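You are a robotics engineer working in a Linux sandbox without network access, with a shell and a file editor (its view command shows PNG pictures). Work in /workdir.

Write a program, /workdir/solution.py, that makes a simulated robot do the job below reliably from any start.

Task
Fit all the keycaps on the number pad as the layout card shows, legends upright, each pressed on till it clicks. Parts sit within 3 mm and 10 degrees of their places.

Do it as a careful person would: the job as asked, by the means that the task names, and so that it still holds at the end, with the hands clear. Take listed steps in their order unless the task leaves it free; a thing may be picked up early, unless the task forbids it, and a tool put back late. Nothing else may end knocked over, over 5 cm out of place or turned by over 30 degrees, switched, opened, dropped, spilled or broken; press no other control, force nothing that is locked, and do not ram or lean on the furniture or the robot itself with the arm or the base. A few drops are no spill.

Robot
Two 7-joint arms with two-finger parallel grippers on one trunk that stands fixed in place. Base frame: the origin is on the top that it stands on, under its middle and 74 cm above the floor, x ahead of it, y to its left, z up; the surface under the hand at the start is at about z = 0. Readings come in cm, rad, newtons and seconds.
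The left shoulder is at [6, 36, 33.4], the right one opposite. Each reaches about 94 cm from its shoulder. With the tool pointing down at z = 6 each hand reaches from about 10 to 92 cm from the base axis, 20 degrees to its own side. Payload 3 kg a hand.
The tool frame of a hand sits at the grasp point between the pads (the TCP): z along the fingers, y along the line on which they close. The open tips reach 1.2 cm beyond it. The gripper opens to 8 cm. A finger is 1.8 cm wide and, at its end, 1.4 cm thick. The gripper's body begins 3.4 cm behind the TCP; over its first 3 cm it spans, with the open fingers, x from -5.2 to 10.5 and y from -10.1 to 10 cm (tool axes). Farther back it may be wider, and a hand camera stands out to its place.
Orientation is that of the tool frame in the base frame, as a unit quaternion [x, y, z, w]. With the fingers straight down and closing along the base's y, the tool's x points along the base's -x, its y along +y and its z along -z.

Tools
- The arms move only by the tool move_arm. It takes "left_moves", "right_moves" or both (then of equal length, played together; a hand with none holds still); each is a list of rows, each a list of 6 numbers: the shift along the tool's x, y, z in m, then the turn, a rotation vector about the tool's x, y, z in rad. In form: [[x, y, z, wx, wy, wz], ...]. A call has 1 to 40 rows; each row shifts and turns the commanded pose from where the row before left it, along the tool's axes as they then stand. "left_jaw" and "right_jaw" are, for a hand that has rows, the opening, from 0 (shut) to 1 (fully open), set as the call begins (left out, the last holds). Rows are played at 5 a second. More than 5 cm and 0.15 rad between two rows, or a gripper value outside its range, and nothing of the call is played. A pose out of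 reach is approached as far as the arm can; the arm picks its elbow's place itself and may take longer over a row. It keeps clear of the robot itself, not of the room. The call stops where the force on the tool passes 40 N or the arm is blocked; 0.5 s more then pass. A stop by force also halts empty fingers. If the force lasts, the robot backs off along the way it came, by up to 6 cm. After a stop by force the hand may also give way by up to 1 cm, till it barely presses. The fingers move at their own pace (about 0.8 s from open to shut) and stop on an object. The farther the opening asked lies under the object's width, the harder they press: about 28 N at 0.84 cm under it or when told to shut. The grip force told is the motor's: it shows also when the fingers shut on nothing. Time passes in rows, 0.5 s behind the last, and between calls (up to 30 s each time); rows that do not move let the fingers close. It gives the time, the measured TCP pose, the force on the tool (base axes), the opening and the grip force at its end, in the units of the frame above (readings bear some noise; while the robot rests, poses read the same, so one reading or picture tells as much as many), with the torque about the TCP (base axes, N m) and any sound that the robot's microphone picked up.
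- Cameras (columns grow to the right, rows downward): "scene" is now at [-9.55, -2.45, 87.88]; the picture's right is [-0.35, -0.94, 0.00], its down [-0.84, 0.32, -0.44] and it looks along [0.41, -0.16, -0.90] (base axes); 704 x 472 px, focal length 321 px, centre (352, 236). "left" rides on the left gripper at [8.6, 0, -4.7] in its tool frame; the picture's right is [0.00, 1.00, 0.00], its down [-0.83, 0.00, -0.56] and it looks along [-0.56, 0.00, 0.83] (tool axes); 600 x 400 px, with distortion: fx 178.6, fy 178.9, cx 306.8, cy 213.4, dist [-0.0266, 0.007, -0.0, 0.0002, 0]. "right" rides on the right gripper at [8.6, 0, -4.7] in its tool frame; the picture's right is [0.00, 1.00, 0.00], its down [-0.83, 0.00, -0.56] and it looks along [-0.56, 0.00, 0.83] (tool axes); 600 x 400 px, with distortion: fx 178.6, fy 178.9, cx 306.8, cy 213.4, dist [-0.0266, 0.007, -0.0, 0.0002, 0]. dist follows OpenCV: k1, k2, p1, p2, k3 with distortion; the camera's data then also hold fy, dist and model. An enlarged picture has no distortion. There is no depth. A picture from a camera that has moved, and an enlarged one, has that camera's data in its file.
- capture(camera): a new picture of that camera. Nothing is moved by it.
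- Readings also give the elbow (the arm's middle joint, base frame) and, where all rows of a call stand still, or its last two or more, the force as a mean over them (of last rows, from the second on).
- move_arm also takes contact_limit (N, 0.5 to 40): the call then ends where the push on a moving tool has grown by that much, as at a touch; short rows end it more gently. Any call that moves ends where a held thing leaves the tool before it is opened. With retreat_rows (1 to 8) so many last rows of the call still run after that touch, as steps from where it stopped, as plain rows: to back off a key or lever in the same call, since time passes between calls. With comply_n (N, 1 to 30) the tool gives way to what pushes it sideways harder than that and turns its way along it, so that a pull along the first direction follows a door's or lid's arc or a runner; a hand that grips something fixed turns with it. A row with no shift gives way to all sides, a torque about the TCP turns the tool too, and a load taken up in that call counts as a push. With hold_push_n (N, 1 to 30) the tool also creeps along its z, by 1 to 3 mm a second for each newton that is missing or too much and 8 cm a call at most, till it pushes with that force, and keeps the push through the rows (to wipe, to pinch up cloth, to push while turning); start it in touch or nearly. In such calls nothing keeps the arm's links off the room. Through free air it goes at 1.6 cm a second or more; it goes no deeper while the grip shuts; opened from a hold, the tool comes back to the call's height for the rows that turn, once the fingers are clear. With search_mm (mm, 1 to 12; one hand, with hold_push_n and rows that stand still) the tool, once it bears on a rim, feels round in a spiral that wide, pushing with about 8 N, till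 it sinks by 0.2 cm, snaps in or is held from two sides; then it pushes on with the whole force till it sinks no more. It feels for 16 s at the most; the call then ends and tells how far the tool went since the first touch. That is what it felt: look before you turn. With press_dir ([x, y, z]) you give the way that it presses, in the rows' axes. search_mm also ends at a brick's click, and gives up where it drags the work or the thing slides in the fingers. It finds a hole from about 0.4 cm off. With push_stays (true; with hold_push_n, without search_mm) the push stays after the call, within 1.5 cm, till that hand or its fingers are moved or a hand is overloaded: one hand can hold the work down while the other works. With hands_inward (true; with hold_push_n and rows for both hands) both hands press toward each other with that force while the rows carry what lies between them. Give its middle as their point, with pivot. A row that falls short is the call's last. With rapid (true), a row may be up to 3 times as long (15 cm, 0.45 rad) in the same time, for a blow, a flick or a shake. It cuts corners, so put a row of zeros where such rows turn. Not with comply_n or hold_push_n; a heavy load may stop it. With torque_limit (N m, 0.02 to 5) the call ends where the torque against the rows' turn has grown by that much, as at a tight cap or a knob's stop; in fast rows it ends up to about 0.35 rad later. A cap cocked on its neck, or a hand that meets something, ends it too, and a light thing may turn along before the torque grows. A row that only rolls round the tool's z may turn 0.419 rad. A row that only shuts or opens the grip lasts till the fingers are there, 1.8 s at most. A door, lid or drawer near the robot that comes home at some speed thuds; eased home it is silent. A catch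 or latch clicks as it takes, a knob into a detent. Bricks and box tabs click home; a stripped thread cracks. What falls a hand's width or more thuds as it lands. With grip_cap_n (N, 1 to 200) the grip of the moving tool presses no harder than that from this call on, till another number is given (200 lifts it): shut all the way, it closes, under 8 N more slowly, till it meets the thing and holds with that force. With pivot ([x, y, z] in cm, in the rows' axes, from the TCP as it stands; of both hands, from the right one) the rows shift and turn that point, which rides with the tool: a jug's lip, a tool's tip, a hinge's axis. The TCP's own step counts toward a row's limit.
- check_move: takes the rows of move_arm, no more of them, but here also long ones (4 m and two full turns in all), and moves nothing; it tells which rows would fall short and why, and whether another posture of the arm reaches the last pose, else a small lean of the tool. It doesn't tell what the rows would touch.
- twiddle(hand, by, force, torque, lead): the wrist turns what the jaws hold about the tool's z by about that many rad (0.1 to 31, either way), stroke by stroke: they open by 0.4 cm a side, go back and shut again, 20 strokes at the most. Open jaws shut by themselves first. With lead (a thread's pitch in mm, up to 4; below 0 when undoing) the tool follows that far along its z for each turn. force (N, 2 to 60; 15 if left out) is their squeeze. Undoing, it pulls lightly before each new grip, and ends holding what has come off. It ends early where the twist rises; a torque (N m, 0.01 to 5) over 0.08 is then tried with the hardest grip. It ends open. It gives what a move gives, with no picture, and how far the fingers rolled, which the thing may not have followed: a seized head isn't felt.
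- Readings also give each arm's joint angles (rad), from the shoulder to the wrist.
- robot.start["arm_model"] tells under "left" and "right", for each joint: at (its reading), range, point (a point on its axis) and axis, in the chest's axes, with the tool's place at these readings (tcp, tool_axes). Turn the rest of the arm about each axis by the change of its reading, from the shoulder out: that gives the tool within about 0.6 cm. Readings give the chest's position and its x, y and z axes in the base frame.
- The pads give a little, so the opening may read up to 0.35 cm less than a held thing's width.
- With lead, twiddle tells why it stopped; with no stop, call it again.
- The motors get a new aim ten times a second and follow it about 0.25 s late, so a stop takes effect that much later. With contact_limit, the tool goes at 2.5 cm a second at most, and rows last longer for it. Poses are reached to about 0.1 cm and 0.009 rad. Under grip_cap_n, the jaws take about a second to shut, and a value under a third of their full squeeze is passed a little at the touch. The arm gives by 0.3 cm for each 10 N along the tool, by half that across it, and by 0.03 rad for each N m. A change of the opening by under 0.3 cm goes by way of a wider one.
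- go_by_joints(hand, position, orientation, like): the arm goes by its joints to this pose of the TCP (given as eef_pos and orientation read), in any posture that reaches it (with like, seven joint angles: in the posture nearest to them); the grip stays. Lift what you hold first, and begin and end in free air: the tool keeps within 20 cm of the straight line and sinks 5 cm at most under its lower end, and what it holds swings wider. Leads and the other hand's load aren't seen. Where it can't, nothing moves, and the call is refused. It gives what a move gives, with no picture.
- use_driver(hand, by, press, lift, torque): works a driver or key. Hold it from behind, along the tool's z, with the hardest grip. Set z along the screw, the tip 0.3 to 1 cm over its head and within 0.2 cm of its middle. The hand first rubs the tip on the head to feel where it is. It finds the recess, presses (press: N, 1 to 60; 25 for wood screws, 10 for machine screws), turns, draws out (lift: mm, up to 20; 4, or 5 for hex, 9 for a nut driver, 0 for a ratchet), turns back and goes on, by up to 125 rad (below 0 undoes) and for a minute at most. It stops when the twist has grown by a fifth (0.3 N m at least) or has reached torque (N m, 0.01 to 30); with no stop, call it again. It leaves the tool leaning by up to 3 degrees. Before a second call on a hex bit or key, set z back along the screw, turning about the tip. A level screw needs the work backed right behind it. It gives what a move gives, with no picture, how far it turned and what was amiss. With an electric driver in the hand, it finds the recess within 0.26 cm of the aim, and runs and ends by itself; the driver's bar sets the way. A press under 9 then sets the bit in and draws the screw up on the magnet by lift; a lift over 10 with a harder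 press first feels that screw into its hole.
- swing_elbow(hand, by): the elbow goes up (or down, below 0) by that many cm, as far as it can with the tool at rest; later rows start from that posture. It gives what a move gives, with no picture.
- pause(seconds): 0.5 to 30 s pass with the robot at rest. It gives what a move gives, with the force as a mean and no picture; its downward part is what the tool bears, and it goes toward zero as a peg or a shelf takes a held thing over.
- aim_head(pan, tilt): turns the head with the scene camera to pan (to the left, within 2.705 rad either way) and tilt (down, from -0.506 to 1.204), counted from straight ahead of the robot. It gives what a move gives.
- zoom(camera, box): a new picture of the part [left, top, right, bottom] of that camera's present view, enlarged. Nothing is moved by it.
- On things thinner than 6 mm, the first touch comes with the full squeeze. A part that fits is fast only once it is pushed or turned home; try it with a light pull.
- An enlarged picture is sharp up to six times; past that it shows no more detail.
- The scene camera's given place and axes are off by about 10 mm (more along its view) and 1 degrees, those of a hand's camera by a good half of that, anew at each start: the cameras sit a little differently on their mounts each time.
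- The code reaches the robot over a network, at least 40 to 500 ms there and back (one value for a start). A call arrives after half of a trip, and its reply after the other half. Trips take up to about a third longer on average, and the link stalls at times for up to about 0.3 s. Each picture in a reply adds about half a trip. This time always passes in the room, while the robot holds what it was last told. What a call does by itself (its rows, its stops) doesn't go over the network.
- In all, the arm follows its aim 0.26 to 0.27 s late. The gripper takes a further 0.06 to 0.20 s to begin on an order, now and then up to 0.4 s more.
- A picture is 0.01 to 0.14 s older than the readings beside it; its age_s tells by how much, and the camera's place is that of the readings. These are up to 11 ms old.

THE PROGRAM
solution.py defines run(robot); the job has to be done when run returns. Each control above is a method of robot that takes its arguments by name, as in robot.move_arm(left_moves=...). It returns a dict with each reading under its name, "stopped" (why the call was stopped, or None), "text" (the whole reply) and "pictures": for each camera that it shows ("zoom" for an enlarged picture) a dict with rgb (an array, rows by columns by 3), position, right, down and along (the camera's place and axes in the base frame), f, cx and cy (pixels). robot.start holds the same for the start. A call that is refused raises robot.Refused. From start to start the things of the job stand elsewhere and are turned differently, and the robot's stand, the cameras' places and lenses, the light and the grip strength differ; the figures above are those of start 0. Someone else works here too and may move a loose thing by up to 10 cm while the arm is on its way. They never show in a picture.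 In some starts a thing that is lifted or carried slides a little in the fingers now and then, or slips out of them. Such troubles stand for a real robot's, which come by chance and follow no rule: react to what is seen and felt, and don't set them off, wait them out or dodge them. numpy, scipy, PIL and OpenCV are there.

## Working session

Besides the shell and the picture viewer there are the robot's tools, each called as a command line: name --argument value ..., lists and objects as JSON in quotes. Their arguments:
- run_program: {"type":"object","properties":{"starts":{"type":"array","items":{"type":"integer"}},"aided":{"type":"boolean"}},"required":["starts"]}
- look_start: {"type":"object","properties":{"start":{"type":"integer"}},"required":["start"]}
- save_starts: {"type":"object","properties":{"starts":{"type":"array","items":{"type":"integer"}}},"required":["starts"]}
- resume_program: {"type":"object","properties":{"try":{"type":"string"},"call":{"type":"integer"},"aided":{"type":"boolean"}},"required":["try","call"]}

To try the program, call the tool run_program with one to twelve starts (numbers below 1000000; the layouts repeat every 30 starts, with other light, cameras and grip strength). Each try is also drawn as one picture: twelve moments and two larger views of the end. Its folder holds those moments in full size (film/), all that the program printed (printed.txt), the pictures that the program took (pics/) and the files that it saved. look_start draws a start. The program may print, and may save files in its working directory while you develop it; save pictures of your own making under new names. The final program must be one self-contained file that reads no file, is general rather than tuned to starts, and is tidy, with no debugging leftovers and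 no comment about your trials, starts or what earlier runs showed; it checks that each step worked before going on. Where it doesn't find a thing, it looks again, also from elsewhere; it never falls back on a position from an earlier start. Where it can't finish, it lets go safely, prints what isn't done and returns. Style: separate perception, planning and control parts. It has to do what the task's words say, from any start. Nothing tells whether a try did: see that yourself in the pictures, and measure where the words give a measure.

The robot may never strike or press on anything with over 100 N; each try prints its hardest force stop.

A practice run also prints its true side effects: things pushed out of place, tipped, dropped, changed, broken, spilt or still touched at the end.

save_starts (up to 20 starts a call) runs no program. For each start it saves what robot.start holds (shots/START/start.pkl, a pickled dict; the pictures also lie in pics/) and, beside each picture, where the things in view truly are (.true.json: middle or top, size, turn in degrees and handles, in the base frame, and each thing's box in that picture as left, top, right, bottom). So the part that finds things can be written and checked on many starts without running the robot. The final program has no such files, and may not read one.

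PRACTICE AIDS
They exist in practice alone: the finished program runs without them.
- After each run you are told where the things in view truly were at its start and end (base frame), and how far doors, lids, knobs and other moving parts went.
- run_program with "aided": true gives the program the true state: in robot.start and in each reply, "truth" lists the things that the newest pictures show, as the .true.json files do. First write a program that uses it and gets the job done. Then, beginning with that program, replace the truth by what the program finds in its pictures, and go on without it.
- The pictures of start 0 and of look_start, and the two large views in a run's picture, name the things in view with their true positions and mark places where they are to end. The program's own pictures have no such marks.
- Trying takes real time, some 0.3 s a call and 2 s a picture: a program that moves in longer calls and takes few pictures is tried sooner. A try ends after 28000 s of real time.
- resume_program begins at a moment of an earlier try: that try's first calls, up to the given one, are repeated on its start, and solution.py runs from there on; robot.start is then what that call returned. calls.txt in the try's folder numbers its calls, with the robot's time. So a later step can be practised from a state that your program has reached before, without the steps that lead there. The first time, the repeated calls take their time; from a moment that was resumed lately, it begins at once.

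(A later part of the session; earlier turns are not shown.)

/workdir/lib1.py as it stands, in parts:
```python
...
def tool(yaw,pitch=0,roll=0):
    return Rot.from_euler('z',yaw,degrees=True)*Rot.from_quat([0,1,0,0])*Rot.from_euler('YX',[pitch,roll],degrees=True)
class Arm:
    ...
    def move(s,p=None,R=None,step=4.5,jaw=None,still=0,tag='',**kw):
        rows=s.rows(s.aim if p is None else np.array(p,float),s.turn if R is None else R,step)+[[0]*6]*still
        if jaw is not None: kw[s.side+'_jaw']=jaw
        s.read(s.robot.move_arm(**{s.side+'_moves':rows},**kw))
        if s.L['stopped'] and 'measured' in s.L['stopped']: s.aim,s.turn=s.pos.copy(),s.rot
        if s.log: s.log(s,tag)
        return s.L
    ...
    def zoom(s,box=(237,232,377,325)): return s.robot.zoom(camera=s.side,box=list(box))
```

```bash
cd /workdir; for f in runs/018_start*/log.txt; do echo "## $f"; cat $f | sed 's/, / /g' | cut -c1-200 | awk '/^  grip/ && /True/ {n++; if (n%4!=1) next} {print}'; done
```

```text
## runs/018_start1/log.txt
  grip six depth 0.3 e [ 0.2 -0.4  0.3] pos-aim [ 0.2 -0.6  0. ] k 1 open 1.31 1.31 True
six off [0.2 0.3] |0.3| zb 2.31 F [-0.9 -0.5  0.2] ([29.3 4.4 3.0] -89.0 0) OK
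six off [0.4 0.7] |0.8| zb 2.32 F [-0.4 -0.8  0.6] ([29.3 4.4 3.0] -94.0 0) OK
six off [1.1 0.3] |1.1| zb 2.49 F [-0.2  0.2  0.5] ([29.3 4.4 3.0] -90.0 0) OK
six off [1.3 0.1] |1.3| zb 2.34 F [-1.7 -0.4  0.3] ([29.3 4.4 3.0] -90.0 0) OK
  grip six depth 0.3 e [-0.5 -0.   0.3] pos-aim [-0.8 -0.1  0.5] k 1 open 1.33 1.32 True
six off [-0.8 -1.1] |1.4| zb 2.35 F [0.4 2.  0.5] ([29.3 4.5 3.0] -91.0 0) OK
six off [1.5 0.7] |1.6| zb 2.52 F [-1.8 -0.4  0.4] ([29.3 4.4 3.0] -88.0 0) OK
   !  ['heard: snap']
  press [((3.68) (0.0) False) ((3.56) (0.1) False) ((3.38) (0.6) False) ((3.25) (0.5) False) ((3.16) (0.4) False) ((3.05) (0.6) True) ((3.04) (6.9) False) ((3.03) (10.4) False)] ([29.3 4.4 2.8] -88.0 
minus off [-0.8 -0. ] |0.8| zb 2.47 F [1.5 0.3 0.4] ([25.5 4.4 3.0] 95.0 0) OK
minus off [-0.4  1.7] |1.7| zb 2.45 F [ 0.3 -1.8  0.5] ([25.5 4.4 3.0] 90.0 0) OK
   !  ['heard: snap']
  press [((3.62) (-0.2) False) ((3.48) (-0.0) False) ((3.34) (0.7) False) ((3.26) (0.6) False) ((3.14) (0.7) False) ((3.04) (2.2) True) ((3.04) (3.2) False) ((3.03) (7.3) False)] ([25.5 4.4 2.8] 90.0 
  grip plus depth 0.3 e [0.  0.  0.4] pos-aim [-0.   0.1  0.4] k 3 open 1.35 1.35 True
plus off [-0.1  0.1] |0.1| zb 2.37 F [ 0.2 -0.3 -0. ] ([28.4 0.6 3.0] -90.0 0) OK
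plus off [1.  0.3] |1.0| zb 2.44 F [-0.9 -0.5 -0. ] ([28.3 0.6 3.0] -89.0 0) OK
plus off [-0.9  0.7] |1.1| zb 2.40 F [ 0.8 -2.   0.6] ([28.3 0.6 3.0] -93.0 0) OK
plus off [1.2 0.4] |1.3| zb 2.47 F [-0.4 -0.1  0.7] ([28.4 0.6 3.0] -88.0 0) OK
  grip plus depth 0.3 e [ 0.   0.2 -0. ] pos-aim [ 0.   0.1 -0. ] k 0 open 1.36 1.35 True
plus off [0.6 0.8] |1.0| zb 2.39 F [-0.6 -1.   0.4] ([28.3 0.6 3.1] -85.0 1) BAD
   !  ['heard: snap']
  press [((3.67) (-0.0) False) ((3.51) (0.6) False) ((3.31) (0.4) False) ((3.18) (0.4) False) ((3.09) (0.8) True) ((3.05) (1.7) False) ((3.05) (4.4) False) ((3.04) (7.2) False)] ([28.4 0.6 2.8] -89.0 
five off [0.2 0.2] |0.3| zb 2.40 F [0.2 0.6 1.4] ([27.4 4.5 3.0] -180.0 0) OK
five off [ 0.9 -0.5] |1.0| zb 2.43 F [-1.   1.3  1.3] ([27.4 4.4 3.0] 180.0 0) OK
five off [0.6 0.2] |0.6| zb 2.36 F [-0.8  0.9  1.5] ([27.4 4.5 3.0] -179.0 0) OK
   !  ['heard: snap']
  press [((3.63) (-0.1) False) ((3.55) (0.0) False) ((3.42) (0.8) False) ((3.32) (1.3) False) ((3.16) (1.6) False) ((3.04) (3.3) True) ((3.04) (3.8) False) ((3.03) (7.7) False)] ([27.4 4.4 2.8] -180.0
## runs/018_start121/log.txt
  grip six depth 0.35 e [-0.5  0.1 -0.2] pos-aim [-0.5  0.7 -0.3] k 1 open 1.38 1.38 True
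six off [-0.1  0.3] |0.3| zb 2.38 F [0.8 0.2 0.4] ([29.3 4.4 3.0] -88.0 0) OK
six off [0.5 0.4] |0.6| zb 2.46 F [-1.  -0.2  0.3] ([29.3 4.4 3.0] -88.0 0) OK
six off [ 0.5 -0.8] |1.0| zb 2.25 F [-0.4  1.2  1.3] ([29.3 4.5 3.0] -91.0 0) OK
six off [ 1.  -0.5] |1.1| zb 2.37 F [-0.4  0.1  0.3] ([29.3 4.5 3.0] -89.0 0) OK
  grip six depth 0.35 e [-0.3  0.5 -0.3] pos-aim [-0.3  0.5 -0.3] k 0 open 1.42 1.42 True
six off [ 1.9 -0.5] |2.0| zb 2.37 F [-0.2 -0.2  0.6] ([29.3 4.4 3.0] -93.0 0) OK
six off [ 0.  -1.5] |1.5| zb 2.42 F [0.1 0.2 0.4] ([29.3 3.6 2.8] -90.0 62) BAD
minus off [-0. -0.] |0.0| zb 2.35 F [-0.2  0.2  0.3] ([25.5 4.4 3.0] 90.0 0) OK
minus off [-0.7 -0.2] |0.7| zb 2.44 F [1.  0.4 0.3] ([25.5 4.5 3.0] 90.0 0) OK
   !  ['heard: snap']
  press [((3.57) (0.4) False) ((3.48) (0.4) False) ((3.29) (0.3) False) ((3.29) (0.5) False) ((3.16) (0.5) False) ((3.04) (3.3) True) ((3.03) (7.5) False) ((3.02) (10.7) False)] ([25.5 4.5 2.8] 90.0 0
  grip plus depth 0.35 e [-0.2  0.4  0.7] pos-aim [-0.2  0.4  0.7] k 0 open 1.4 1.4 True
plus off [-0.1  0.5] |0.5| zb 2.35 F [ 0.4 -0.3  0.5] ([28.3 0.6 3.0] -88.0 0) OK
plus off [-0.1 -0.1] |0.2| zb 2.27 F [0.4 0.8 0.5] ([28.4 0.7 3.0] -91.0 0) OK
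plus off [-0.3  0.6] |0.6| zb 2.40 F [-0.  -0.4  0.1] ([28.4 0.6 3.0] -90.0 0) OK
plus off [2.1 0.1] |2.1| zb 2.42 F [0.  0.5 0.4] ([28.4 0.6 3.0] -88.0 0) OK
  grip plus depth 0.35 e [0.4 0.1 0.4] pos-aim [ 0.1 -0.2  0.1] k 5 open 1.38 1.38 True
plus off [1.9 1.1] |2.2| zb 2.50 F [-0.1  0.4  0.5] ([28.6 0.6 2.9] -90.0 26) BAD
   !  ['heard: snap']
  press [((3.59) (0.1) False) ((3.52) (0.4) False) ((3.38) (0.8) False) ((3.13) (0.7) False) ((3.13) (0.3) False) ((3.04) (1.7) True) ((3.03) (6.8) False) ((3.03) (10.6) False)] ([28.4 0.6 2.8] -93.0 
five off [0.4 0.7] |0.8| zb 2.55 F [-1.5  3.6  9.7] ([27.4 4.5 3.0] -180.0 0) OK
   !  ['stopped in row 3 (left hand): the held thing left the tool; the commanded pose is now the measured one']
  grip five depth 0.3 e [ 0.5  0.9 -0.2] pos-aim [0.6 1.1 2.2] k 5 open 1.35 0.04 False
   !  ['heard: snap']
  press [((3.57) (0.1) False) ((3.49) (0.0) False) ((3.35) (1.2) False) ((3.18) (1.0) False) ((3.14) (2.6) False) ((3.04) (4.4) True) ((3.03) (10.2) False)] ([27.4 4.4 2.8] 180.0 0)
## runs/018_start151/log.txt
  grip six depth 0.3 e [-0.5  0.5  0.3] pos-aim [-0.2  0.5  0.6] k 7 open 1.33 1.33 True
six off [ 1.5 -0.6] |1.6| zb 2.52 F [ 0.2 -0.1  0.3] ([29.3 4.4 3.0] -86.0 0) OK
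six off [0.  1.3] |1.3| zb 2.34 F [-0.4 -1.8  0.3] ([29.3 4.4 3.0] -89.0 0) OK
six off [0.7 1. ] |1.2| zb 2.40 F [-0.8 -1.2  0.4] ([29.3 4.4 3.0] -89.0 0) OK
six off [-0.9  0.5] |1.0| zb 2.35 F [0.3 0.2 2. ] ([29.3 4.5 3.0] -88.0 0) OK
  grip six depth 0.3 e [-0.4 -0.2 -0.3] pos-aim [ 0.2  0.5 -0.4] k 3 open 1.32 1.32 True
six off [ 1.5 -2.7] |3.1| zb 2.33 F [ 0.  -0.   0.4] ([30.2 4.3 2.8] -93.0 54) BAD
minus off [ 0.7 -0.3] |0.7| zb 2.37 F [-0.8  0.4  0.4] ([25.5 4.5 3.0] 90.0 0) OK
minus off [1.  1.6] |1.9| zb 2.45 F [-0.3 -0.5  0.4] ([25.5 4.5 3.0] 91.0 0) OK
   !  ['heard: snap']
  press [((3.65) (0.2) False) ((3.65) (-0.2) False) ((3.42) (0.3) False) ((3.29) (0.9) False) ((3.2) (0.2) False) ((3.15) (1.3) False) ((3.03) (1.0) True) ((3.02) (7.8) False)] ([25.5 4.5 2.8] 91.0 0)
plus off [-0.2 -0.3] |0.4| zb 2.37 F [0.4 0.1 0.4] ([28.3 0.7 3.0] -90.0 0) OK
  grip plus depth 0.25 e [ 0.   0.5 -0.3] pos-aim [0.4 0.2 0.2] k 6 open 1.33 1.33 True
plus off [-0.7 -0.4] |0.8| zb 2.31 F [1.4 1.  1.3] ([28.4 0.6 3.0] -94.0 0) OK
plus off [ 1.  -0.2] |1.0| zb 2.44 F [-0.4 -0.2  0.5] ([28.4 0.6 3.0] -93.0 0) OK
plus off [ 1.2 -0.3] |1.2| zb 2.31 F [-1.2  0.7  0.6] ([28.4 0.6 3.0] -86.0 0) OK
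plus off [0.8 1.1] |1.3| zb 2.29 F [-2.1  0.4  6.4] ([28.3 0.7 3.0] -91.0 0) OK
  grip plus depth 0.25 e [ 0.  -0.4 -0. ] pos-aim [-0.6 -0.6  1.1] k 2 open 1.34 1.34 True
plus off [-0.3  2.2] |2.2| zb 2.48 F [0.1 0.2 0.4] ([28.4 1.5 2.8] -90.0 62) BAD
five off [ 0.1 -0.7] |0.7| zb 2.46 F [-4.5  2.   7. ] ([27.4 4.4 3.0] 178.0 0) OK
five off [ 1.1 -0.1] |1.1| zb 2.61 F [-2.1  2.3  8.7] ([27.4 4.4 3.0] 180.0 0) OK
   !  ['stopped in row 3 (left hand): the held thing left the tool; the commanded pose is now the measured one']
  grip five depth 0.3 e [-1.1 -0.6 -2.4] pos-aim [-0.6 -1.2  4.5] k 7 open 1.31 0.0 False
   !  ['heard: snap']
  press [((3.65) (-0.2) False) ((3.56) (0.7) False) ((3.43) (0.8) False) ((3.35) (0.8) False) ((3.18) (0.9) False) ((3.12) (2.6) False) ((3.03) (4.9) True) ((3.03) (6.0) False)] ([27.4 4.5 2.8] -180.0
## runs/018_start241/log.txt
  grip six depth 0.25 e [ 0.  -0.3  0.1] pos-aim [ 0.1 -0.3  0.8] k 4 open 1.31 1.31 True
six off [-0.2  0.4] |0.4| zb 2.40 F [ 0.  -0.7  0.2] ([29.3 4.5 3.0] -86.0 0) OK
six off [-0.4  0.5] |0.6| zb 2.29 F [-0.  -0.7  0.5] ([29.3 4.4 3.0] -90.0 0) OK
six off [ 0.3 -0.5] |0.6| zb 2.45 F [-0.1  0.7  0.2] ([29.3 4.5 3.0] -91.0 0) OK
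six off [-1.1 -0. ] |1.1| zb 2.40 F [ 1.4 -0.1  0.4] ([29.3 4.5 3.0] -90.0 0) OK
  grip six depth 0.25 e [ 0.1 -0.3 -0. ] pos-aim [ 0.1 -0.3  0. ] k 0 open 1.32 1.32 True
six off [2.2 0.3] |2.2| zb 2.45 F [-0.  -0.3  0.4] ([29.3 4.4 3.0] -87.0 0) OK
six off [0.  1.9] |1.9| zb 2.32 F [0.1 0.1 0.4] ([29.3 4.4 3.0] -91.0 0) OK
   !  ['heard: snap']
  press [((3.6) (-0.2) False) ((3.53) (0.6) False) ((3.39) (0.5) False) ((3.31) (0.6) False) ((3.17) (0.7) False) ((3.05) (0.4) True) ((3.03) (6.2) False) ((3.03) (6.5) False)] ([29.3 4.5 2.8] -91.0 0
minus off [-0.  -0.4] |0.4| zb 2.30 F [0.4 1.  0.4] ([25.5 4.4 3.0] 90.0 0) OK
minus off [-1.1  0.3] |1.1| zb 2.39 F [ 2.3 -0.4  0.3] ([25.5 4.4 3.0] 89.0 0) OK
   !  ['heard: snap']
  press [((3.6) (-0.2) False) ((3.54) (0.2) False) ((3.39) (0.5) False) ((3.3) (0.4) False) ((3.17) (0.7) False) ((3.03) (0.6) True) ((3.02) (6.3) False) ((3.01) (9.7) False)] ([25.5 4.5 2.8] 89.0 0)
  grip plus depth 0.35 e [-0.8  0.1 -0.6] pos-aim [-0.4 -0.  -0.5] k 4 open 1.41 1.41 True
plus off [-0.4 -0.4] |0.6| zb 2.36 F [0.6 0.5 0.5] ([28.3 0.6 3.0] -91.0 0) OK
plus off [ 0.5 -0.4] |0.7| zb 2.26 F [-0.6  0.9  1.3] ([28.4 0.6 3.0] -86.0 0) OK
plus off [-0.2  0.4] |0.4| zb 2.32 F [ 0.3 -0.5  0.6] ([28.4 0.6 3.0] -90.0 0) OK
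plus off [ 1.6 -0.3] |1.6| zb 2.47 F [-0.1 -0.3  0.3] ([28.4 0.6 3.0] -94.0 0) OK
  grip plus depth 0.35 e [-0.2 -0.2 -0.3] pos-aim [-0.3 -0.4  0.4] k 2 open 1.35 1.35 True
plus off [-0.3  2.1] |2.1| zb 2.26 F [-0.4  0.3  0.9] ([28.4 0.6 3.0] -88.0 0) OK
plus off [-0.7 -1.7] |1.9| zb 2.35 F [ 0.1 -0.1  0.6] ([28.3 0.6 3.0] -91.0 0) OK
   !  ['heard: snap']
  press [((3.62) (0.0) False) ((3.47) (0.1) False) ((3.41) (0.7) False) ((3.19) (0.3) False) ((3.11) (1.0) False) ((3.06) (1.9) True) ((3.05) (7.1) False) ((3.05) (10.0) False)] ([28.4 0.6 2.8] -91.0 
five off [ 0.1 -0.9] |0.9| zb 2.42 F [0.3 2.8 1.4] ([27.4 4.5 3.0] -177.0 0) OK
five off [-0.1  1. ] |1.0| zb 2.53 F [ 0.1 -0.3  1.3] ([27.4 4.5 3.0] -180.0 0) OK
  grip five depth 0.3 e [ 0.  -0.4  0.2] pos-aim [ 0.1 -0.5  0.8] k 1 open 1.3 1.3 True
five off [-1.  -1.2] |1.6| zb 2.39 F [0.2 0.3 1.6] ([27.4 4.5 3.0] -176.0 0) OK
   !  ['heard: snap']
  press [((3.6) (-0.2) False) ((3.51) (0.2) False) ((3.43) (1.2) False) ((3.28) (1.3) False) ((3.18) (1.6) False) ((3.05) (2.4) True) ((3.04) (6.4) False) ((3.04) (11.2) False)] ([27.4 4.5 2.8] -176.0
## runs/018_start271/log.txt
  grip six depth 0.35 e [ 0.3 -0.2 -0.4] pos-aim [ 0.5 -0.4 -0.7] k 1 open 1.36 1.36 True
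six off [0.4 0.3] |0.5| zb 2.45 F [-0.4 -0.1 -0.2] ([29.3 4.5 3.0] -90.0 0) OK
six off [-0.7 -0.4] |0.8| zb 2.35 F [0.7 0.9 0.5] ([29.3 4.5 3.0] -91.0 0) OK
six off [-0.2  0.5] |0.5| zb 2.53 F [ 0.4 -0.6  0.3] ([29.3 4.4 3.0] -91.0 0) OK
six off [-0.3 -1.8] |1.8| zb 2.52 F [0.1 0.  0.7] ([29.3 3.6 2.8] -90.0 62) BAD
  grip minus depth 0.3 e [-0.  -0.3 -0.4] pos-aim [-0.3  0.5  0. ] k 2 open 1.39 1.39 True
minus off [-0.3  0.1] |0.3| zb 2.33 F [0.7 0.2 0.4] ([25.5 4.4 3.0] 90.0 0) OK
minus off [ 0.2 -1.1] |1.1| zb 2.36 F [-0.2  2.2  0.4] ([25.5 4.5 3.0] 89.0 0) OK
   !  ['heard: snap']
  press [((3.63) (-0.3) False) ((3.54) (0.5) False) ((3.36) (0.3) False) ((3.29) (0.4) False) ((3.17) (0.2) False) ((3.09) (0.7) True) ((3.05) (3.3) False) ((3.04) (7.1) False)] ([25.5 4.5 2.8] 89.0 0
plus off [-0.  -0.6] |0.6| zb 2.34 F [-0.8  0.5  0. ] ([28.4 0.6 3.0] -94.0 0) OK
   !  ['stopped in row 1 (left hand): the held thing left the tool; the commanded pose is now the measured one']
plus off [0.  1.1] |1.1| zb 2.29 F [0.2 0.5 0.4] ([28.4 0.6 3.0] -88.0 0) OK
  grip plus depth 0.25 e [0.  0.2 0.4] pos-aim [-0.4  0.   0.7] k 1 open 1.28 1.28 True
plus off [-1.7  0.8] |1.9| zb 2.43 F [-0.2 -0.   0.3] ([28.0 0.7 3.1] -86.0 15) BAD
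  press [((3.72) (0.4) False) ((3.52) (0.3) False) ((3.43) (0.6) False) ((3.43) (2.8) False) ((3.38) (5.5) False) ((3.35) (8.0) False) ((3.31) (12.3) False)] ([27.5 0.7 2.8] -87.0 18)
five off [-0.1  0.2] |0.2| zb 2.59 F [-0.1  4.2  9.8] ([27.4 4.5 3.0] 180.0 0) OK
   !  ['stopped in row 3 (left hand): the held thing left the tool; the commanded pose is now the measured one']
  grip five depth 0.3 e [ 0.5  0.6 -0.3] pos-aim [0.8 1.1 1. ] k 3 open 1.32 0.1 False
   !  ['heard: snap']
  press [((3.6) (0.2) False) ((3.53) (0.1) False) ((3.46) (0.6) False) ((3.28) (2.2) False) ((3.17) (4.1) False) ((3.08) (5.2) True) ((3.04) (7.2) False) ((3.03) (10.8) False)] ([27.4 4.4 2.8] 179.0 0
## runs/018_start91/log.txt
  grip six depth 0.35 e [ 0.1  0.5 -0.4] pos-aim [-0.   1.1 -0.5] k 4 open 1.4 1.4 True
six off [-0.9  0.3] |0.9| zb 2.27 F [ 0.8 -0.2  0.6] ([29.3 4.4 3.0] -89.0 0) OK
six off [-0.6  0.1] |0.6| zb 2.39 F [0.3 0.1 0.2] ([29.3 4.5 3.0] -90.0 0) OK
six off [-0.4 -0.5] |0.7| zb 2.30 F [0.5 0.7 0.4] ([29.3 4.4 3.0] -89.0 0) OK
six off [0.1 0.5] |0.5| zb 2.32 F [ 0.1 -0.6  0.5] ([29.3 4.4 3.0] -89.0 0) OK
  grip six depth 0.35 e [ 0.2 -0.3  0.5] pos-aim [ 0.2 -0.4  0.5] k 0 open 1.34 1.34 True
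six off [-1.5  0.7] |1.6| zb 2.48 F [ 1.7 -1.2  0.3] ([29.3 4.4 3.0] -90.0 0) OK
six off [-0.8  0.8] |1.1| zb 2.36 F [ 0.7 -0.9  0.4] ([29.3 4.4 3.0] -89.0 0) OK
   !  ['heard: snap']
  press [((3.64) (0.0) False) ((3.44) (0.1) False) ((3.38) (0.7) False) ((3.24) (0.5) False) ((3.15) (1.0) False) ((3.08) (0.9) True) ((3.03) (2.9) False) ((3.02) (7.8) False)] ([29.3 4.4 2.8] -89.0 0
minus off [-0.4 -0.4] |0.6| zb 2.44 F [0.2 0.6 0.4] ([25.5 4.5 3.0] 90.0 0) OK
minus off [-0.6  1.7] |1.8| zb 2.35 F [ 0.1 -0.3  0.6] ([25.5 4.4 3.0] 88.0 0) OK
   !  ['heard: snap']
  press [((3.6) (-0.4) False) ((3.51) (0.3) False) ((3.4) (0.4) False) ((3.28) (0.3) False) ((3.2) (0.6) False) ((3.06) (1.0) True) ((3.05) (7.4) False) ((3.03) (10.7) False)] ([25.5 4.4 2.8] 89.0 0)
  grip plus depth 0.35 e [ 0.  -0.1 -0. ] pos-aim [1.2 0.4 0.1] k 2 open 1.39 1.39 True
plus off [1.7 0.2] |1.7| zb 2.47 F [-0.2  0.   0.4] ([28.3 0.6 3.0] -89.0 0) OK
plus off [-0.3  0.5] |0.6| zb 2.46 F [ 0.6 -0.1  0.2] ([28.4 0.6 3.0] -91.0 0) OK
plus off [-0.6 -0. ] |0.6| zb 2.47 F [-0.  -1.1 -0.1] ([28.4 0.6 3.0] -90.0 0) OK
plus off [ 1.1 -1.9] |2.2| zb 2.38 F [-0.   0.1  2.2] ([28.4 0.6 3.0] -89.0 0) OK
  grip plus depth 0.35 e [0.2 0.8 0.3] pos-aim [0.2 0.8 0.3] k 0 open 1.38 1.38 True
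plus off [-1.   3.1] |3.2| zb 2.38 F [0.1 0.1 0.3] ([28.3 1.1 3.1] -85.0 15) BAD
  press [((3.64) (0.5) False) ((3.55) (1.1) False) ((3.45) (2.6) False) ((3.43) (5.4) False) ((3.43) (5.9) False) ((3.41) (12.6) False)] ([28.3 1.5 2.8] -90.0 62)
five off [-0.5 -0.9] |1.0| zb 2.43 F [0.6 2.9 1.4] ([27.4 4.4 3.0] 177.0 0) OK
five off [-0.7 -0.4] |0.8| zb 2.48 F [0.5 0.3 1.3] ([27.4 4.4 3.0] 178.0 0) OK
five off [ 1.1 -0.5] |1.2| zb 2.30 F [-0.6  0.8  1.5] ([27.4 4.4 3.0] -179.0 0) OK
   !  ['heard: snap']
  press [((3.62) (-0.1) False) ((3.56) (0.6) False) ((3.45) (0.3) False) ((3.34) (1.2) False) ((3.19) (1.5) False) ((3.05) (1.8) True) ((3.04) (3.4) False) ((3.03) (10.7) False)] ([27.4 4.4 2.8] -179.
```

```bash
cd /workdir; cat lib1.py > solution.py; cat >> solution.py <<'E'
def proj(pic,P):
    d=np.atleast_2d(P)-pic['position']; z=d@pic['along']
    return np.c_[d@pic['right']/z*pic['f']+pic['cx'],d@pic['down']/z*pic['f']+pic['cy']]
def run(robot):
    A={h:Arm(robot,h) for h in('left','right')}; f=open('log.txt','w'); D=[]; T={}
    def P(*x): print(*x,file=f,flush=True)
    def keep(tag,L,key='zoom'):
        D.append((tag,{k:v for k,v in L.items() if k!='pictures'},L['pictures'][key]))
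        for t in L['truth']: T[t['name']]=t
        return L['pictures'][key]
    def log(s,tag): P(s.side,tag,s.aim.round(1),(s.pos-s.aim).round(1),s.L[s.side+'_joint angles'],s.L['stopped'])
    for h,sg in(('left',1),('right',-1)):
        a=A[h]; a.log=log; a.move([*a.pos[:2],max(38,a.pos[2])])
    def park(h):
        a=A[h]; sg=1 if h=='left' else -1
        a.move([42,36*sg,40],tool(0),jaw=.35); a.move([34,60*sg,40],tool(40*sg)); a.move([16,72*sg,40],tool(75*sg))
    for h in sorted(A,key=lambda h:-A[h].pos[1]*(1 if h=='left' else -1)): park(h)
    robot.aim_head(pan=0,tilt=1.2); pic=keep('wide',robot.capture(camera='scene'),'scene')
    for x in(8,28,48):
        for y in(39,13,-13,-39):
            u,v=proj(pic,[x,y,1])[0]; keep('tile',robot.zoom(camera='scene',box=[int(u-59),int(v-39),int(u+59),int(v+40)]))
    u,v=proj(pic,[53,-2,13])[0]; keep('card',robot.zoom(camera='scene',box=[int(u-105),int(v-70),int(u+105),int(v+70)]))
    u,v=proj(pic,[53,-12,13])[0]; keep('card',robot.zoom(camera='scene',box=[int(u-75),int(v-50),int(u+75),int(v+50)]))
    pad=np.array(T['number pad']['centre'])*[1,1,0]
    for h,sg in(('left',1),('right',-1)):
        a=A[h]; a.move([34,60*sg,40],tool(40*sg)); a.move([42,36*sg,40],tool(0)); a.move([30,10*sg,30],tool(-40*sg)); 
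        def shot(tag,c,r):
            R=a.rot; pic=dict(position=a.pos+R.apply([8.6,0,-4.7]),right=R.apply([0,1,0]),down=R.apply([-.83,0,-.56]),along=R.apply([-.56,0,.83]),f=robot.start['pictures'][h]['f'],cx=robot.start['pictures'][h]['cx'],cy=robot.start['pictures'][h]['cy'])
            u,v=proj(pic,c)[0]; w=r*pic['f']/((c-pic['position'])@pic['along'])
            keep(tag,robot.zoom(camera=h,box=[int(max(0,u-1.5*w)),int(max(0,v-w)),int(min(600,u+1.5*w)),int(min(400,v+w))]))
        for yaw,pitch,z in[(-45,15,14),(0,0,12),(-90,15,10),(-135,0,12),(-90,25,13)]:
            R=tool(yaw*sg,pitch); q=pad-tool(yaw*sg).apply([4,0,0]); q[0]=np.clip(q[0],20,33); q[2]=z
            a.move(q,R,step=3,tag='cal'); shot('pad',pad+[0,0,2],7.5)
        caps=[t for n,t in T.items() if 'keycap' in n and 14<t['centre'][0]<37 and -22<t['centre'][1]*sg<10][:3]
        for t in caps:
            c=np.array(t['centre']); yaw=(t['yaw']+60*sg+45)%90-45-60*sg; R=tool(yaw,15)
            a.move(c*[1,1,0]+[0,0,10],R,step=3); a.move(c+[0,0,4]-R.apply([-.7,0,1.2]),step=2,tag='cap'); shot('cap '+t['name'],c,3.5)
        a.move([30,10*sg,30],tool(-40*sg)); park(h)
    pickle.dump((D,T),open('data.pkl','wb'))
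E
```

```text
(no output)
```

run_program --starts '[300,305,309,311,314,317,318,325,326,327]' --aided true

```text
start 300: the program ran to its end; ended at 101 s after 76 calls; force stops 0; side effects: none; picture: runs/019_start300/film.png
truly, at the start (base frame, cm): number pad middle [18.2, -5.4, 1.1], turned 97.0 degrees; num lock keycap middle [34.9, -8.4, 0.6], turned 173.0 degrees; slash keycap middle [41.2, -10.5, 0.6], turned 34.0 degrees; star keycap middle [33.6, -38.4, 0.6], turned -164.0 degrees; minus keycap middle [8.9, -18.8, 0.6], turned -54.0 degrees; seven keycap middle [33.7, -27.3, 1.0], turned -173.0 degrees; eight keycap middle [6.2, -6.5, 0.6], turned -139.0 degrees; nine keycap middle [24.9, 5.9, 1.0], turned -77.0 degrees; plus keycap middle [30.0, -17.0, 1.0], turned 32.0 degrees; four keycap middle [42.6, -17.9, 0.6], turned -168.0 degrees; six keycap middle [19.4, 3.5, 0.6], turned 23.0 degrees; one keycap middle [7.8, 6.3, 0.6], turned 149.0 degrees; three keycap middle [36.8, 11.3, 1.0], turned 23.0 degrees; enter keycap middle [50.7, 13.8, 0.6], turned -107.0 degrees; zero keycap middle [23.6, -22.2, 1.0], turned -87.0 degrees; dot keycap middle [40.4, -4.9, 0.6], turned 20.0 degrees
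truly, at the end (base frame, cm): number pad middle [18.2, -5.4, 1.1], turned 97.0 degrees; num lock keycap middle [34.9, -8.4, 0.6], turned 173.0 degrees; slash keycap middle [41.2, -10.5, 0.6], turned 34.0 degrees; star keycap middle [33.6, -38.4, 0.6], turned -164.0 degrees; minus keycap middle [8.9, -18.8, 0.6], turned -54.0 degrees; seven keycap middle [33.7, -27.3, 1.0], turned -173.0 degrees; eight keycap middle [6.2, -6.5, 0.6], turned -139.0 degrees; nine keycap middle [24.9, 5.9, 1.0], turned -77.0 degrees; plus keycap middle [30.0, -17.0, 1.0], turned 32.0 degrees; four keycap middle [42.6, -17.9, 0.6], turned -168.0 degrees; six keycap middle [19.4, 3.5, 0.6], turned 23.0 degrees; one keycap middle [7.8, 6.3, 0.6], turned 149.0 degrees; two keycap middle [11.6, 5.6, 0.6], turned -12.0 degrees; three keycap middle [36.8, 11.3, 1.0], turned 23.0 degrees; enter keycap middle [50.7, 13.8, 0.6], turned -107.0 degrees; zero keycap middle [23.6, -22.2, 1.0], turned -87.0 degrees

start 305: the program ran to its end; ended at 99 s after 76 calls; force stops 0; side effects: none; picture: runs/019_start305/film.png
truly, at the start (base frame, cm): number pad middle [37.0, 6.6, 1.1], turned 87.0 degrees; num lock keycap middle [43.2, 28.0, 0.6], turned -14.0 degrees; slash keycap middle [29.9, 14.9, 0.6], turned -125.0 degrees; star keycap middle [25.5, -25.7, 0.6], turned -77.0 degrees; minus keycap middle [36.2, -4.8, 1.0], turned -100.0 degrees; seven keycap middle [34.6, -13.4, 1.0], turned -173.0 degrees; eight keycap middle [14.4, -19.6, 0.6], turned 68.0 degrees; nine keycap middle [16.1, 15.0, 0.6], turned -178.0 degrees; plus keycap middle [24.7, -1.7, 1.0], turned -2.0 degrees; four keycap middle [17.2, -15.4, 0.6], turned -32.0 degrees; five keycap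 middle [25.2, 12.2, 0.6], turned -31.0 degrees; six keycap middle [13.3, 26.0, 0.6], turned -35.0 degrees; one keycap middle [30.2, 26.3, 1.0], turned -126.0 degrees; two keycap middle [21.4, 6.0, 0.6], turned 171.0 degrees; three keycap middle [9.2, 14.2, 0.6], turned 31.0 degrees; enter keycap middle [29.4, 21.8, 1.0], turned -62.0 degrees
truly, at the end (base frame, cm): number pad middle [37.0, 6.6, 1.1], turned 87.0 degrees; num lock keycap middle [43.2, 28.0, 0.6], turned -14.0 degrees; slash keycap middle [29.9, 14.9, 0.6], turned -125.0 degrees; star keycap middle [25.5, -25.7, 0.6], turned -77.0 degrees; minus keycap middle [36.2, -4.8, 1.0], turned -100.0 degrees; seven keycap middle [34.6, -13.4, 1.0], turned -173.0 degrees; eight keycap middle [14.4, -19.6, 0.6], turned 68.0 degrees; nine keycap middle [16.1, 15.0, 0.6], turned -178.0 degrees; plus keycap middle [24.7, -1.7, 1.0], turned -2.0 degrees; four keycap middle [17.2, -15.4, 0.6], turned -32.0 degrees; five keycap middle [25.2, 12.2, 0.6], turned -31.0 degrees; six keycap middle [13.3, 26.0, 0.6], turned -35.0 degrees; one keycap middle [30.2, 26.3, 1.0], turned -126.0 degrees; two keycap middle [21.4, 6.0, 0.6], turned 171.0 degrees; three keycap middle [9.2, 14.2, 0.6], turned 31.0 degrees; enter keycap middle [29.4, 21.8, 1.0], turned -62.0 degrees

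start 309: the program ran to its end; ended at 97 s after 76 calls; force stops 0; side effects: none; picture: runs/019_start309/film.png
truly, at the start (base frame, cm): number pad middle [27.8, 3.5, 1.1], turned -90.0 degrees; num lock keycap middle [37.2, 25.0, 1.0], turned 177.0 degrees; slash keycap middle [19.5, -1.4, 0.6], turned -85.0 degrees; star keycap middle [12.1, -25.5, 0.6], turned 123.0 degrees; minus keycap middle [12.7, -2.0, 0.6], turned -138.0 degrees; seven keycap middle [34.6, -18.4, 1.0], turned -173.0 degrees; eight keycap middle [36.5, -14.1, 1.0], turned -136.0 degrees; nine keycap middle [42.6, 11.5, 0.6], turned 56.0 degrees; plus keycap middle [7.4, -7.3, 0.6], turned -138.0 degrees; four keycap middle [16.2, -11.6, 0.6], turned -63.0 degrees; five keycap middle [37.8, 9.2, 0.6], turned 66.0 degrees; six keycap middle [23.2, 19.8, 1.0], turned 39.0 degrees; one keycap middle [28.9, 31.8, 0.6], turned 166.0 degrees; two keycap middle [44.2, -16.3, 0.6], turned 12.0 degrees; three keycap middle [3.8, 24.8, 0.6], turned 99.0 degrees; enter keycap middle [17.0, 5.1, 0.6], turned 167.0 degrees
truly, at the end (base frame, cm): number pad middle [27.8, 3.5, 1.1], turned -90.0 degrees; num lock keycap middle [37.2, 25.0, 1.0], turned 177.0 degrees; slash keycap middle [19.5, -1.4, 0.6], turned -85.0 degrees; star keycap middle [12.1, -25.5, 0.6], turned 123.0 degrees; minus keycap middle [12.7, -2.0, 0.6], turned -138.0 degrees; seven keycap middle [34.6, -18.4, 1.0], turned -173.0 degrees; eight keycap middle [36.5, -14.1, 1.0], turned -136.0 degrees; nine keycap middle [42.6, 11.5, 0.6], turned 56.0 degrees; plus keycap middle [7.4, -7.3, 0.6], turned -138.0 degrees; four keycap middle [16.2, -11.6, 0.6], turned -63.0 degrees; five keycap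 middle [37.8, 9.2, 0.6], turned 66.0 degrees; six keycap middle [23.2, 19.8, 1.0], turned 39.0 degrees; one keycap middle [28.9, 31.8, 0.6], turned 166.0 degrees; two keycap middle [44.2, -16.3, 0.6], turned 12.0 degrees; three keycap middle [3.8, 24.8, 0.6], turned 99.0 degrees; enter keycap middle [17.0, 5.1, 0.6], turned 167.0 degrees

start 311: the program ran to its end; ended at 91 s after 76 calls; force stops 0; side effects: none; picture: runs/019_start311/film.png
truly, at the start (base frame, cm): number pad middle [27.8, 8.5, 1.1], turned -90.0 degrees; num lock keycap middle [40.6, 31.2, 0.6], turned -3.0 degrees; slash keycap middle [14.2, 14.2, 0.6], turned 76.0 degrees; star keycap middle [42.3, -4.3, 0.6], turned -6.0 degrees; minus keycap middle [26.5, -24.3, 0.6], turned 106.0 degrees; seven keycap middle [34.6, -13.4, 1.0], turned -173.0 degrees; eight keycap middle [12.4, 7.1, 0.6], turned -39.0 degrees; nine keycap middle [47.2, 31.1, 0.6], turned 14.0 degrees; plus keycap middle [41.3, 3.7, 0.6], turned -58.0 degrees; four keycap middle [30.1, -14.1, 1.0], turned 20.0 degrees; five keycap middle [32.1, 19.8, 1.0], turned 24.0 degrees; six keycap middle [21.2, 35.6, 0.6], turned 12.0 degrees; one keycap middle [16.8, 7.2, 0.6], turned -19.0 degrees; two keycap middle [36.4, 11.7, 0.6], turned 68.0 degrees; enter keycap middle [26.7, 31.7, 1.0], turned -48.0 degrees; zero keycap middle [24.5, -8.4, 1.0], turned -87.0 degrees
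truly, at the end (base frame, cm): number pad middle [27.8, 8.5, 1.1], turned -90.0 degrees; num lock keycap middle [40.6, 31.2, 0.6], turned -3.0 degrees; slash keycap middle [14.2, 14.2, 0.6], turned 76.0 degrees; star keycap middle [42.3, -4.3, 0.6], turned -6.0 degrees; minus keycap middle [26.5, -24.3, 0.6], turned 106.0 degrees; seven keycap middle [34.6, -13.4, 1.0], turned -173.0 degrees; eight keycap middle [12.4, 7.1, 0.6], turned -39.0 degrees; nine keycap middle [47.2, 31.1, 0.6], turned 14.0 degrees; plus keycap middle [41.3, 3.7, 0.6], turned -58.0 degrees; four keycap middle [30.1, -14.1, 1.0], turned 20.0 degrees; five keycap middle [32.1, 19.8, 1.0], turned 24.0 degrees; six keycap middle [21.2, 35.6, 0.6], turned 12.0 degrees; one keycap middle [16.8, 7.2, 0.6], turned -19.0 degrees; two keycap middle [36.4, 11.7, 0.6], turned 68.0 degrees; enter keycap middle [26.7, 31.7, 1.0], turned -48.0 degrees; zero keycap middle [24.5, -8.4, 1.0], turned -87.0 degrees

start 314: the program ran to its end; ended at 108 s after 76 calls; force stops 0; side effects: none; picture: runs/019_start314/film.png
truly, at the start (base frame, cm): number pad middle [27.8, 8.5, 1.1], turned -90.0 degrees; num lock keycap middle [18.2, 7.9, 0.6], turned 147.0 degrees; slash keycap middle [17.4, 33.9, 0.6], turned -18.0 degrees; star keycap middle [16.7, -10.6, 0.6], turned -21.0 degrees; minus keycap middle [12.5, 2.3, 0.6], turned -154.0 degrees; seven keycap middle [34.6, -13.4, 1.0], turned -173.0 degrees; eight keycap middle [4.2, 22.0, 0.6], turned 78.0 degrees; nine keycap middle [45.6, 34.1, 0.6], turned 55.0 degrees; plus keycap middle [13.9, -2.5, 0.6], turned 30.0 degrees; four keycap middle [30.2, -23.0, 0.6], turned -57.0 degrees; five keycap middle [30.8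, 18.0, 1.0], turned -161.0 degrees; six keycap middle [40.3, 7.5, 0.6], turned 28.0 degrees; one keycap middle [28.1, 21.7, 1.0], turned 64.0 degrees; two keycap middle [38.0, 12.9, 0.6], turned -27.0 degrees; three keycap middle [28.2, 37.3, 0.6], turned 57.0 degrees; enter keycap middle [34.6, 30.2, 1.0], turned -172.0 degrees
truly, at the end (base frame, cm): number pad middle [27.8, 8.5, 1.1], turned -90.0 degrees; num lock keycap middle [18.2, 7.9, 0.6], turned 147.0 degrees; slash keycap middle [17.4, 33.9, 0.6], turned -18.0 degrees; star keycap middle [16.7, -10.6, 0.6], turned -21.0 degrees; minus keycap middle [12.5, 2.3, 0.6], turned -154.0 degrees; seven keycap middle [34.6, -13.4, 1.0], turned -173.0 degrees; eight keycap middle [4.2, 22.0, 0.6], turned 78.0 degrees; nine keycap middle [45.6, 34.1, 0.6], turned 55.0 degrees; plus keycap middle [13.9, -2.5, 0.6], turned 30.0 degrees; four keycap middle [30.2, -23.0, 0.6], turned -57.0 degrees; five keycap middle [30.8, 18.0, 1.0], turned -161.0 degrees; six keycap middle [40.3, 7.5, 0.6], turned 28.0 degrees; one keycap middle [28.1, 21.7, 1.0], turned 64.0 degrees; two keycap middle [38.0, 12.9, 0.6], turned -27.0 degrees; three keycap middle [28.2, 37.3, 0.6], turned 57.0 degrees; enter keycap middle [34.6, 30.2, 1.0], turned -172.0 degrees

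start 317: the program ran to its end; ended at 106 s after 73 calls; force stops 0; side effects: none; picture: runs/019_start317/film.png
truly, at the start (base frame, cm): number pad middle [27.8, 3.5, 1.1], turned -90.0 degrees; num lock keycap middle [17.8, 35.8, 0.6], turned 34.0 degrees; slash keycap middle [45.0, 30.2, 0.6], turned -85.0 degrees; star keycap middle [18.9, -24.5, 0.6], turned 11.0 degrees; minus keycap middle [38.2, 3.9, 0.6], turned -136.0 degrees; seven keycap middle [33.4, -17.5, 1.0], turned -173.0 degrees; eight keycap middle [34.4, -30.0, 0.6], turned -150.0 degrees; nine keycap middle [42.9, 19.1, 0.6], turned 159.0 degrees; plus keycap middle [15.4, -3.4, 0.6], turned 14.0 degrees; four keycap middle [31.8, -25.0, 0.6], turned 43.0 degrees; five keycap middle [22.9, 13.1, 1.0], turned -114.0 degrees; six keycap middle [13.3, 7.1, 0.6], turned 58.0 degrees; one keycap middle [40.0, 13.0, 0.6], turned -169.0 degrees; two keycap middle [42.3, 2.7, 0.6], turned -13.0 degrees; three keycap middle [36.5, 24.7, 1.0], turned 77.0 degrees; enter keycap middle [26.3, 18.9, 1.0], turned -96.0 degrees
truly, at the end (base frame, cm): number pad middle [27.8, 3.5, 1.1], turned -90.0 degrees; num lock keycap middle [17.8, 35.8, 0.6], turned 34.0 degrees; slash keycap middle [45.0, 30.2, 0.6], turned -85.0 degrees; star keycap middle [18.9, -24.5, 0.6], turned 11.0 degrees; minus keycap middle [38.2, 3.9, 0.6], turned -136.0 degrees; seven keycap middle [33.4, -17.5, 1.0], turned -173.0 degrees; eight keycap middle [34.4, -30.0, 0.6], turned -150.0 degrees; nine keycap middle [42.9, 19.1, 0.6], turned 159.0 degrees; plus keycap middle [15.4, -3.4, 0.6], turned 14.0 degrees; four keycap middle [31.8, -25.0, 0.6], turned 43.0 degrees; five keycap middle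 [22.9, 13.1, 1.0], turned -114.0 degrees; six keycap middle [13.3, 7.1, 0.6], turned 58.0 degrees; one keycap middle [40.0, 13.0, 0.6], turned -169.0 degrees; two keycap middle [42.3, 2.7, 0.6], turned -13.0 degrees; three keycap middle [36.5, 24.7, 1.0], turned 77.0 degrees; enter keycap middle [26.3, 18.9, 1.0], turned -96.0 degrees

start 318: the program ran to its end; ended at 115 s after 76 calls; force stops 0; side effects: none; picture: runs/019_start318/film.png
truly, at the start (base frame, cm): number pad middle [21.1, 3.3, 1.1], turned -5.0 degrees; num lock keycap middle [12.6, 11.9, 0.6], turned 120.0 degrees; slash keycap middle [44.4, -8.2, 0.6], turned 82.0 degrees; star keycap middle [29.1, -20.9, 1.0], turned -129.0 degrees; minus keycap middle [37.8, -26.8, 0.6], turned 173.0 degrees; seven keycap middle [34.6, -18.4, 1.0], turned -173.0 degrees; eight keycap middle [37.5, 1.7, 0.6], turned -105.0 degrees; nine keycap middle [34.7, 30.7, 0.6], turned -78.0 degrees; plus keycap middle [15.1, -13.7, 0.6], turned -48.0 degrees; four keycap middle [43.6, -19.1, 0.6], turned -106.0 degrees; five keycap middle [40.9, 12.5, 0.6], turned 48.0 degrees; six keycap middle [30.3, 31.2, 0.6], turned 73.0 degrees; one keycap middle [16.4, 21.7, 0.6], turned -152.0 degrees; two keycap middle [19.8, -25.9, 0.6], turned 86.0 degrees; three keycap middle [33.2, 5.3, 0.6], turned 55.0 degrees; enter keycap middle [23.8, 21.7, 1.0], turned 94.0 degrees
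truly, at the end (base frame, cm): number pad middle [21.1, 3.3, 1.1], turned -5.0 degrees; num lock keycap middle [12.6, 11.9, 0.6], turned 120.0 degrees; slash keycap middle [44.4, -8.2, 0.6], turned 82.0 degrees; star keycap middle [29.1, -20.9, 1.0], turned -129.0 degrees; minus keycap middle [37.8, -26.8, 0.6], turned 173.0 degrees; seven keycap middle [34.6, -18.4, 1.0], turned -173.0 degrees; eight keycap middle [37.5, 1.7, 0.6], turned -105.0 degrees; nine keycap middle [34.7, 30.7, 0.6], turned -78.0 degrees; plus keycap middle [15.1, -13.7, 0.6], turned -48.0 degrees; four keycap middle [43.6, -19.1, 0.6], turned -106.0 degrees; five keycap middle [40.9, 12.5, 0.6], turned 48.0 degrees; six keycap middle [30.3, 31.2, 0.6], turned 73.0 degrees; one keycap middle [16.4, 21.7, 0.6], turned -152.0 degrees; two keycap middle [19.8, -25.9, 0.6], turned 86.0 degrees; three keycap middle [33.2, 5.3, 0.6], turned 55.0 degrees; enter keycap middle [23.8, 21.7, 1.0], turned 94.0 degrees

start 325: the program ran to its end; ended at 98 s after 76 calls; force stops 0; side effects: none; picture: runs/019_start325/film.png
truly, at the start (base frame, cm): number pad middle [15.5, -1.9, 1.1], turned -90.0 degrees; num lock keycap middle [26.7, 12.6, 1.0], turned 171.0 degrees; slash keycap middle [37.0, 21.3, 1.0], turned -139.0 degrees; star keycap middle [30.6, -0.7, 0.6], turned -120.0 degrees; minus keycap middle [46.3, -27.9, 0.6], turned -158.0 degrees; seven keycap middle [33.8, -25.2, 1.0], turned -176.0 degrees; eight keycap middle [35.6, -6.2, 0.6], turned 95.0 degrees; nine keycap middle [34.6, 16.5, 1.0], turned 34.0 degrees; plus keycap middle [6.7, -22.1, 0.6], turned 108.0 degrees; four keycap middle [24.6, -32.3, 0.6], turned -100.0 degrees; five keycap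 middle [12.7, -15.3, 0.6], turned 98.0 degrees; six keycap middle [14.9, 11.3, 0.6], turned 48.0 degrees; one keycap middle [22.0, 27.5, 0.6], turned 176.0 degrees; two keycap middle [30.8, -14.7, 1.0], turned 171.0 degrees; three keycap middle [25.0, 1.0, 0.6], turned -137.0 degrees; enter keycap middle [10.5, 19.5, 0.6], turned -151.0 degrees
truly, at the end (base frame, cm): number pad middle [15.5, -1.9, 1.1], turned -90.0 degrees; num lock keycap middle [26.7, 12.6, 1.0], turned 171.0 degrees; slash keycap middle [37.0, 21.3, 1.0], turned -139.0 degrees; star keycap middle [30.6, -0.7, 0.6], turned -120.0 degrees; minus keycap middle [46.3, -27.9, 0.6], turned -158.0 degrees; seven keycap middle [33.8, -25.2, 1.0], turned -176.0 degrees; eight keycap middle [35.6, -6.2, 0.6], turned 95.0 degrees; nine keycap middle [34.6, 16.5, 1.0], turned 34.0 degrees; plus keycap middle [6.7, -22.1, 0.6], turned 108.0 degrees; four keycap middle [24.6, -32.3, 0.6], turned -100.0 degrees; five keycap middle [12.7, -15.3, 0.6], turned 98.0 degrees; six keycap middle [14.9, 11.3, 0.6], turned 48.0 degrees; one keycap middle [22.0, 27.5, 0.6], turned 176.0 degrees; two keycap middle [30.8, -14.7, 1.0], turned 171.0 degrees; three keycap middle [25.0, 1.0, 0.6], turned -137.0 degrees; enter keycap middle [10.5, 19.5, 0.6], turned -151.0 degrees

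start 326: the program ran to its end; ended at 110 s after 76 calls; force stops 0; side effects: none; picture: runs/019_start326/film.png
truly, at the start (base frame, cm): number pad middle [17.1, 4.5, 1.1], turned 77.0 degrees; num lock keycap middle [39.8, 0.4, 0.6], turned 77.0 degrees; slash keycap middle [29.3, 18.8, 1.0], turned -119.0 degrees; star keycap middle [33.4, -12.1, 1.0], turned -113.0 degrees; minus keycap middle [26.1, -29.0, 0.6], turned -92.0 degrees; seven keycap middle [34.1, -19.0, 1.0], turned -173.0 degrees; eight keycap middle [28.2, -1.8, 0.6], turned -157.0 degrees; nine keycap middle [31.1, 8.4, 0.6], turned 35.0 degrees; plus keycap middle [8.5, -7.0, 0.6], turned -78.0 degrees; four keycap middle [32.9, 4.5, 0.6], turned 3.0 degrees; five keycap middle [17.5, 25.6, 0.6], turned 94.0 degrees; six keycap middle [20.8, 37.9, 0.6], turned 148.0 degrees; one keycap middle [25.8, 24.3, 1.0], turned 154.0 degrees; two keycap middle [44.5, 0.7, 0.6], turned -101.0 degrees; three keycap middle [42.4, 5.5, 0.6], turned -23.0 degrees; enter keycap middle [52.1, 26.6, 0.6], turned -169.0 degrees
truly, at the end (base frame, cm): number pad middle [17.1, 4.5, 1.1], turned 77.0 degrees; num lock keycap middle [39.8, 0.4, 0.6], turned 77.0 degrees; slash keycap middle [29.3, 18.8, 1.0], turned -119.0 degrees; star keycap middle [33.4, -12.1, 1.0], turned -113.0 degrees; minus keycap middle [26.1, -29.0, 0.6], turned -92.0 degrees; seven keycap middle [34.1, -19.0, 1.0], turned -173.0 degrees; eight keycap middle [28.2, -1.8, 0.6], turned -157.0 degrees; nine keycap middle [31.1, 8.4, 0.6], turned 35.0 degrees; plus keycap middle [8.5, -7.0, 0.6], turned -78.0 degrees; four keycap middle [32.9, 4.5, 0.6], turned 3.0 degrees; five keycap middle [17.5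, 25.6, 0.6], turned 94.0 degrees; six keycap middle [20.8, 37.9, 0.6], turned 148.0 degrees; one keycap middle [25.8, 24.3, 1.0], turned 154.0 degrees; two keycap middle [44.5, 0.7, 0.6], turned -101.0 degrees; three keycap middle [42.4, 5.5, 0.6], turned -23.0 degrees; enter keycap middle [52.1, 26.6, 0.6], turned -169.0 degrees

start 327: the program ran to its end; ended at 92 s after 76 calls; force stops 0; side effects: none; picture: runs/019_start327/film.png
truly, at the start (base frame, cm): number pad middle [27.8, -6.5, 1.1], turned -90.0 degrees; num lock keycap middle [40.5, 19.7, 0.6], turned 27.0 degrees; slash keycap middle [33.8, 8.2, 1.0], turned 79.0 degrees; star keycap middle [39.3, -10.2, 0.6], turned -88.0 degrees; minus keycap middle [8.4, -19.2, 0.6], turned 165.0 degrees; seven keycap middle [34.6, -28.4, 1.0], turned -173.0 degrees; eight keycap middle [16.9, 4.9, 0.6], turned -56.0 degrees; nine keycap middle [17.9, -16.6, 0.6], turned 79.0 degrees; plus keycap middle [27.6, -39.2, 0.6], turned -61.0 degrees; four keycap middle [7.8, -24.9, 0.6], turned -94.0 degrees; five keycap middle [18.7, -7.2, 0.6], turned -122.0 degrees; six keycap middle [31.1, 16.0, 1.0], turned -2.0 degrees; one keycap middle [36.3, -5.8, 0.6], turned 107.0 degrees; two keycap middle [36.4, -1.6, 0.6], turned 166.0 degrees; three keycap middle [42.4, 4.4, 0.6], turned 43.0 degrees; enter keycap middle [5.9, 7.2, 0.6], turned -54.0 degrees
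truly, at the end (base frame, cm): number pad middle [27.8, -6.5, 1.1], turned -90.0 degrees; num lock keycap middle [40.5, 19.7, 0.6], turned 27.0 degrees; slash keycap middle [33.8, 8.2, 1.0], turned 79.0 degrees; star keycap middle [39.3, -10.2, 0.6], turned -88.0 degrees; minus keycap middle [8.4, -19.2, 0.6], turned 165.0 degrees; seven keycap middle [34.6, -28.4, 1.0], turned -173.0 degrees; eight keycap middle [16.9, 4.9, 0.6], turned -56.0 degrees; nine keycap middle [17.9, -16.6, 0.6], turned 79.0 degrees; plus keycap middle [27.6, -39.2, 0.6], turned -61.0 degrees; four keycap middle [7.8, -24.9, 0.6], turned -94.0 degrees; five keycap middle [18.7, -7.2, 0.6], turned -122.0 degrees; six keycap middle [31.1, 16.0, 1.0], turned -2.0 degrees; one keycap middle [36.3, -5.8, 0.6], turned 107.0 degrees; two keycap middle [36.4, -1.6, 0.6], turned 166.0 degrees; three keycap middle [42.4, 4.4, 0.6], turned 43.0 degrees; enter keycap middle [5.9, 7.2, 0.6], turned -54.0 degrees
```

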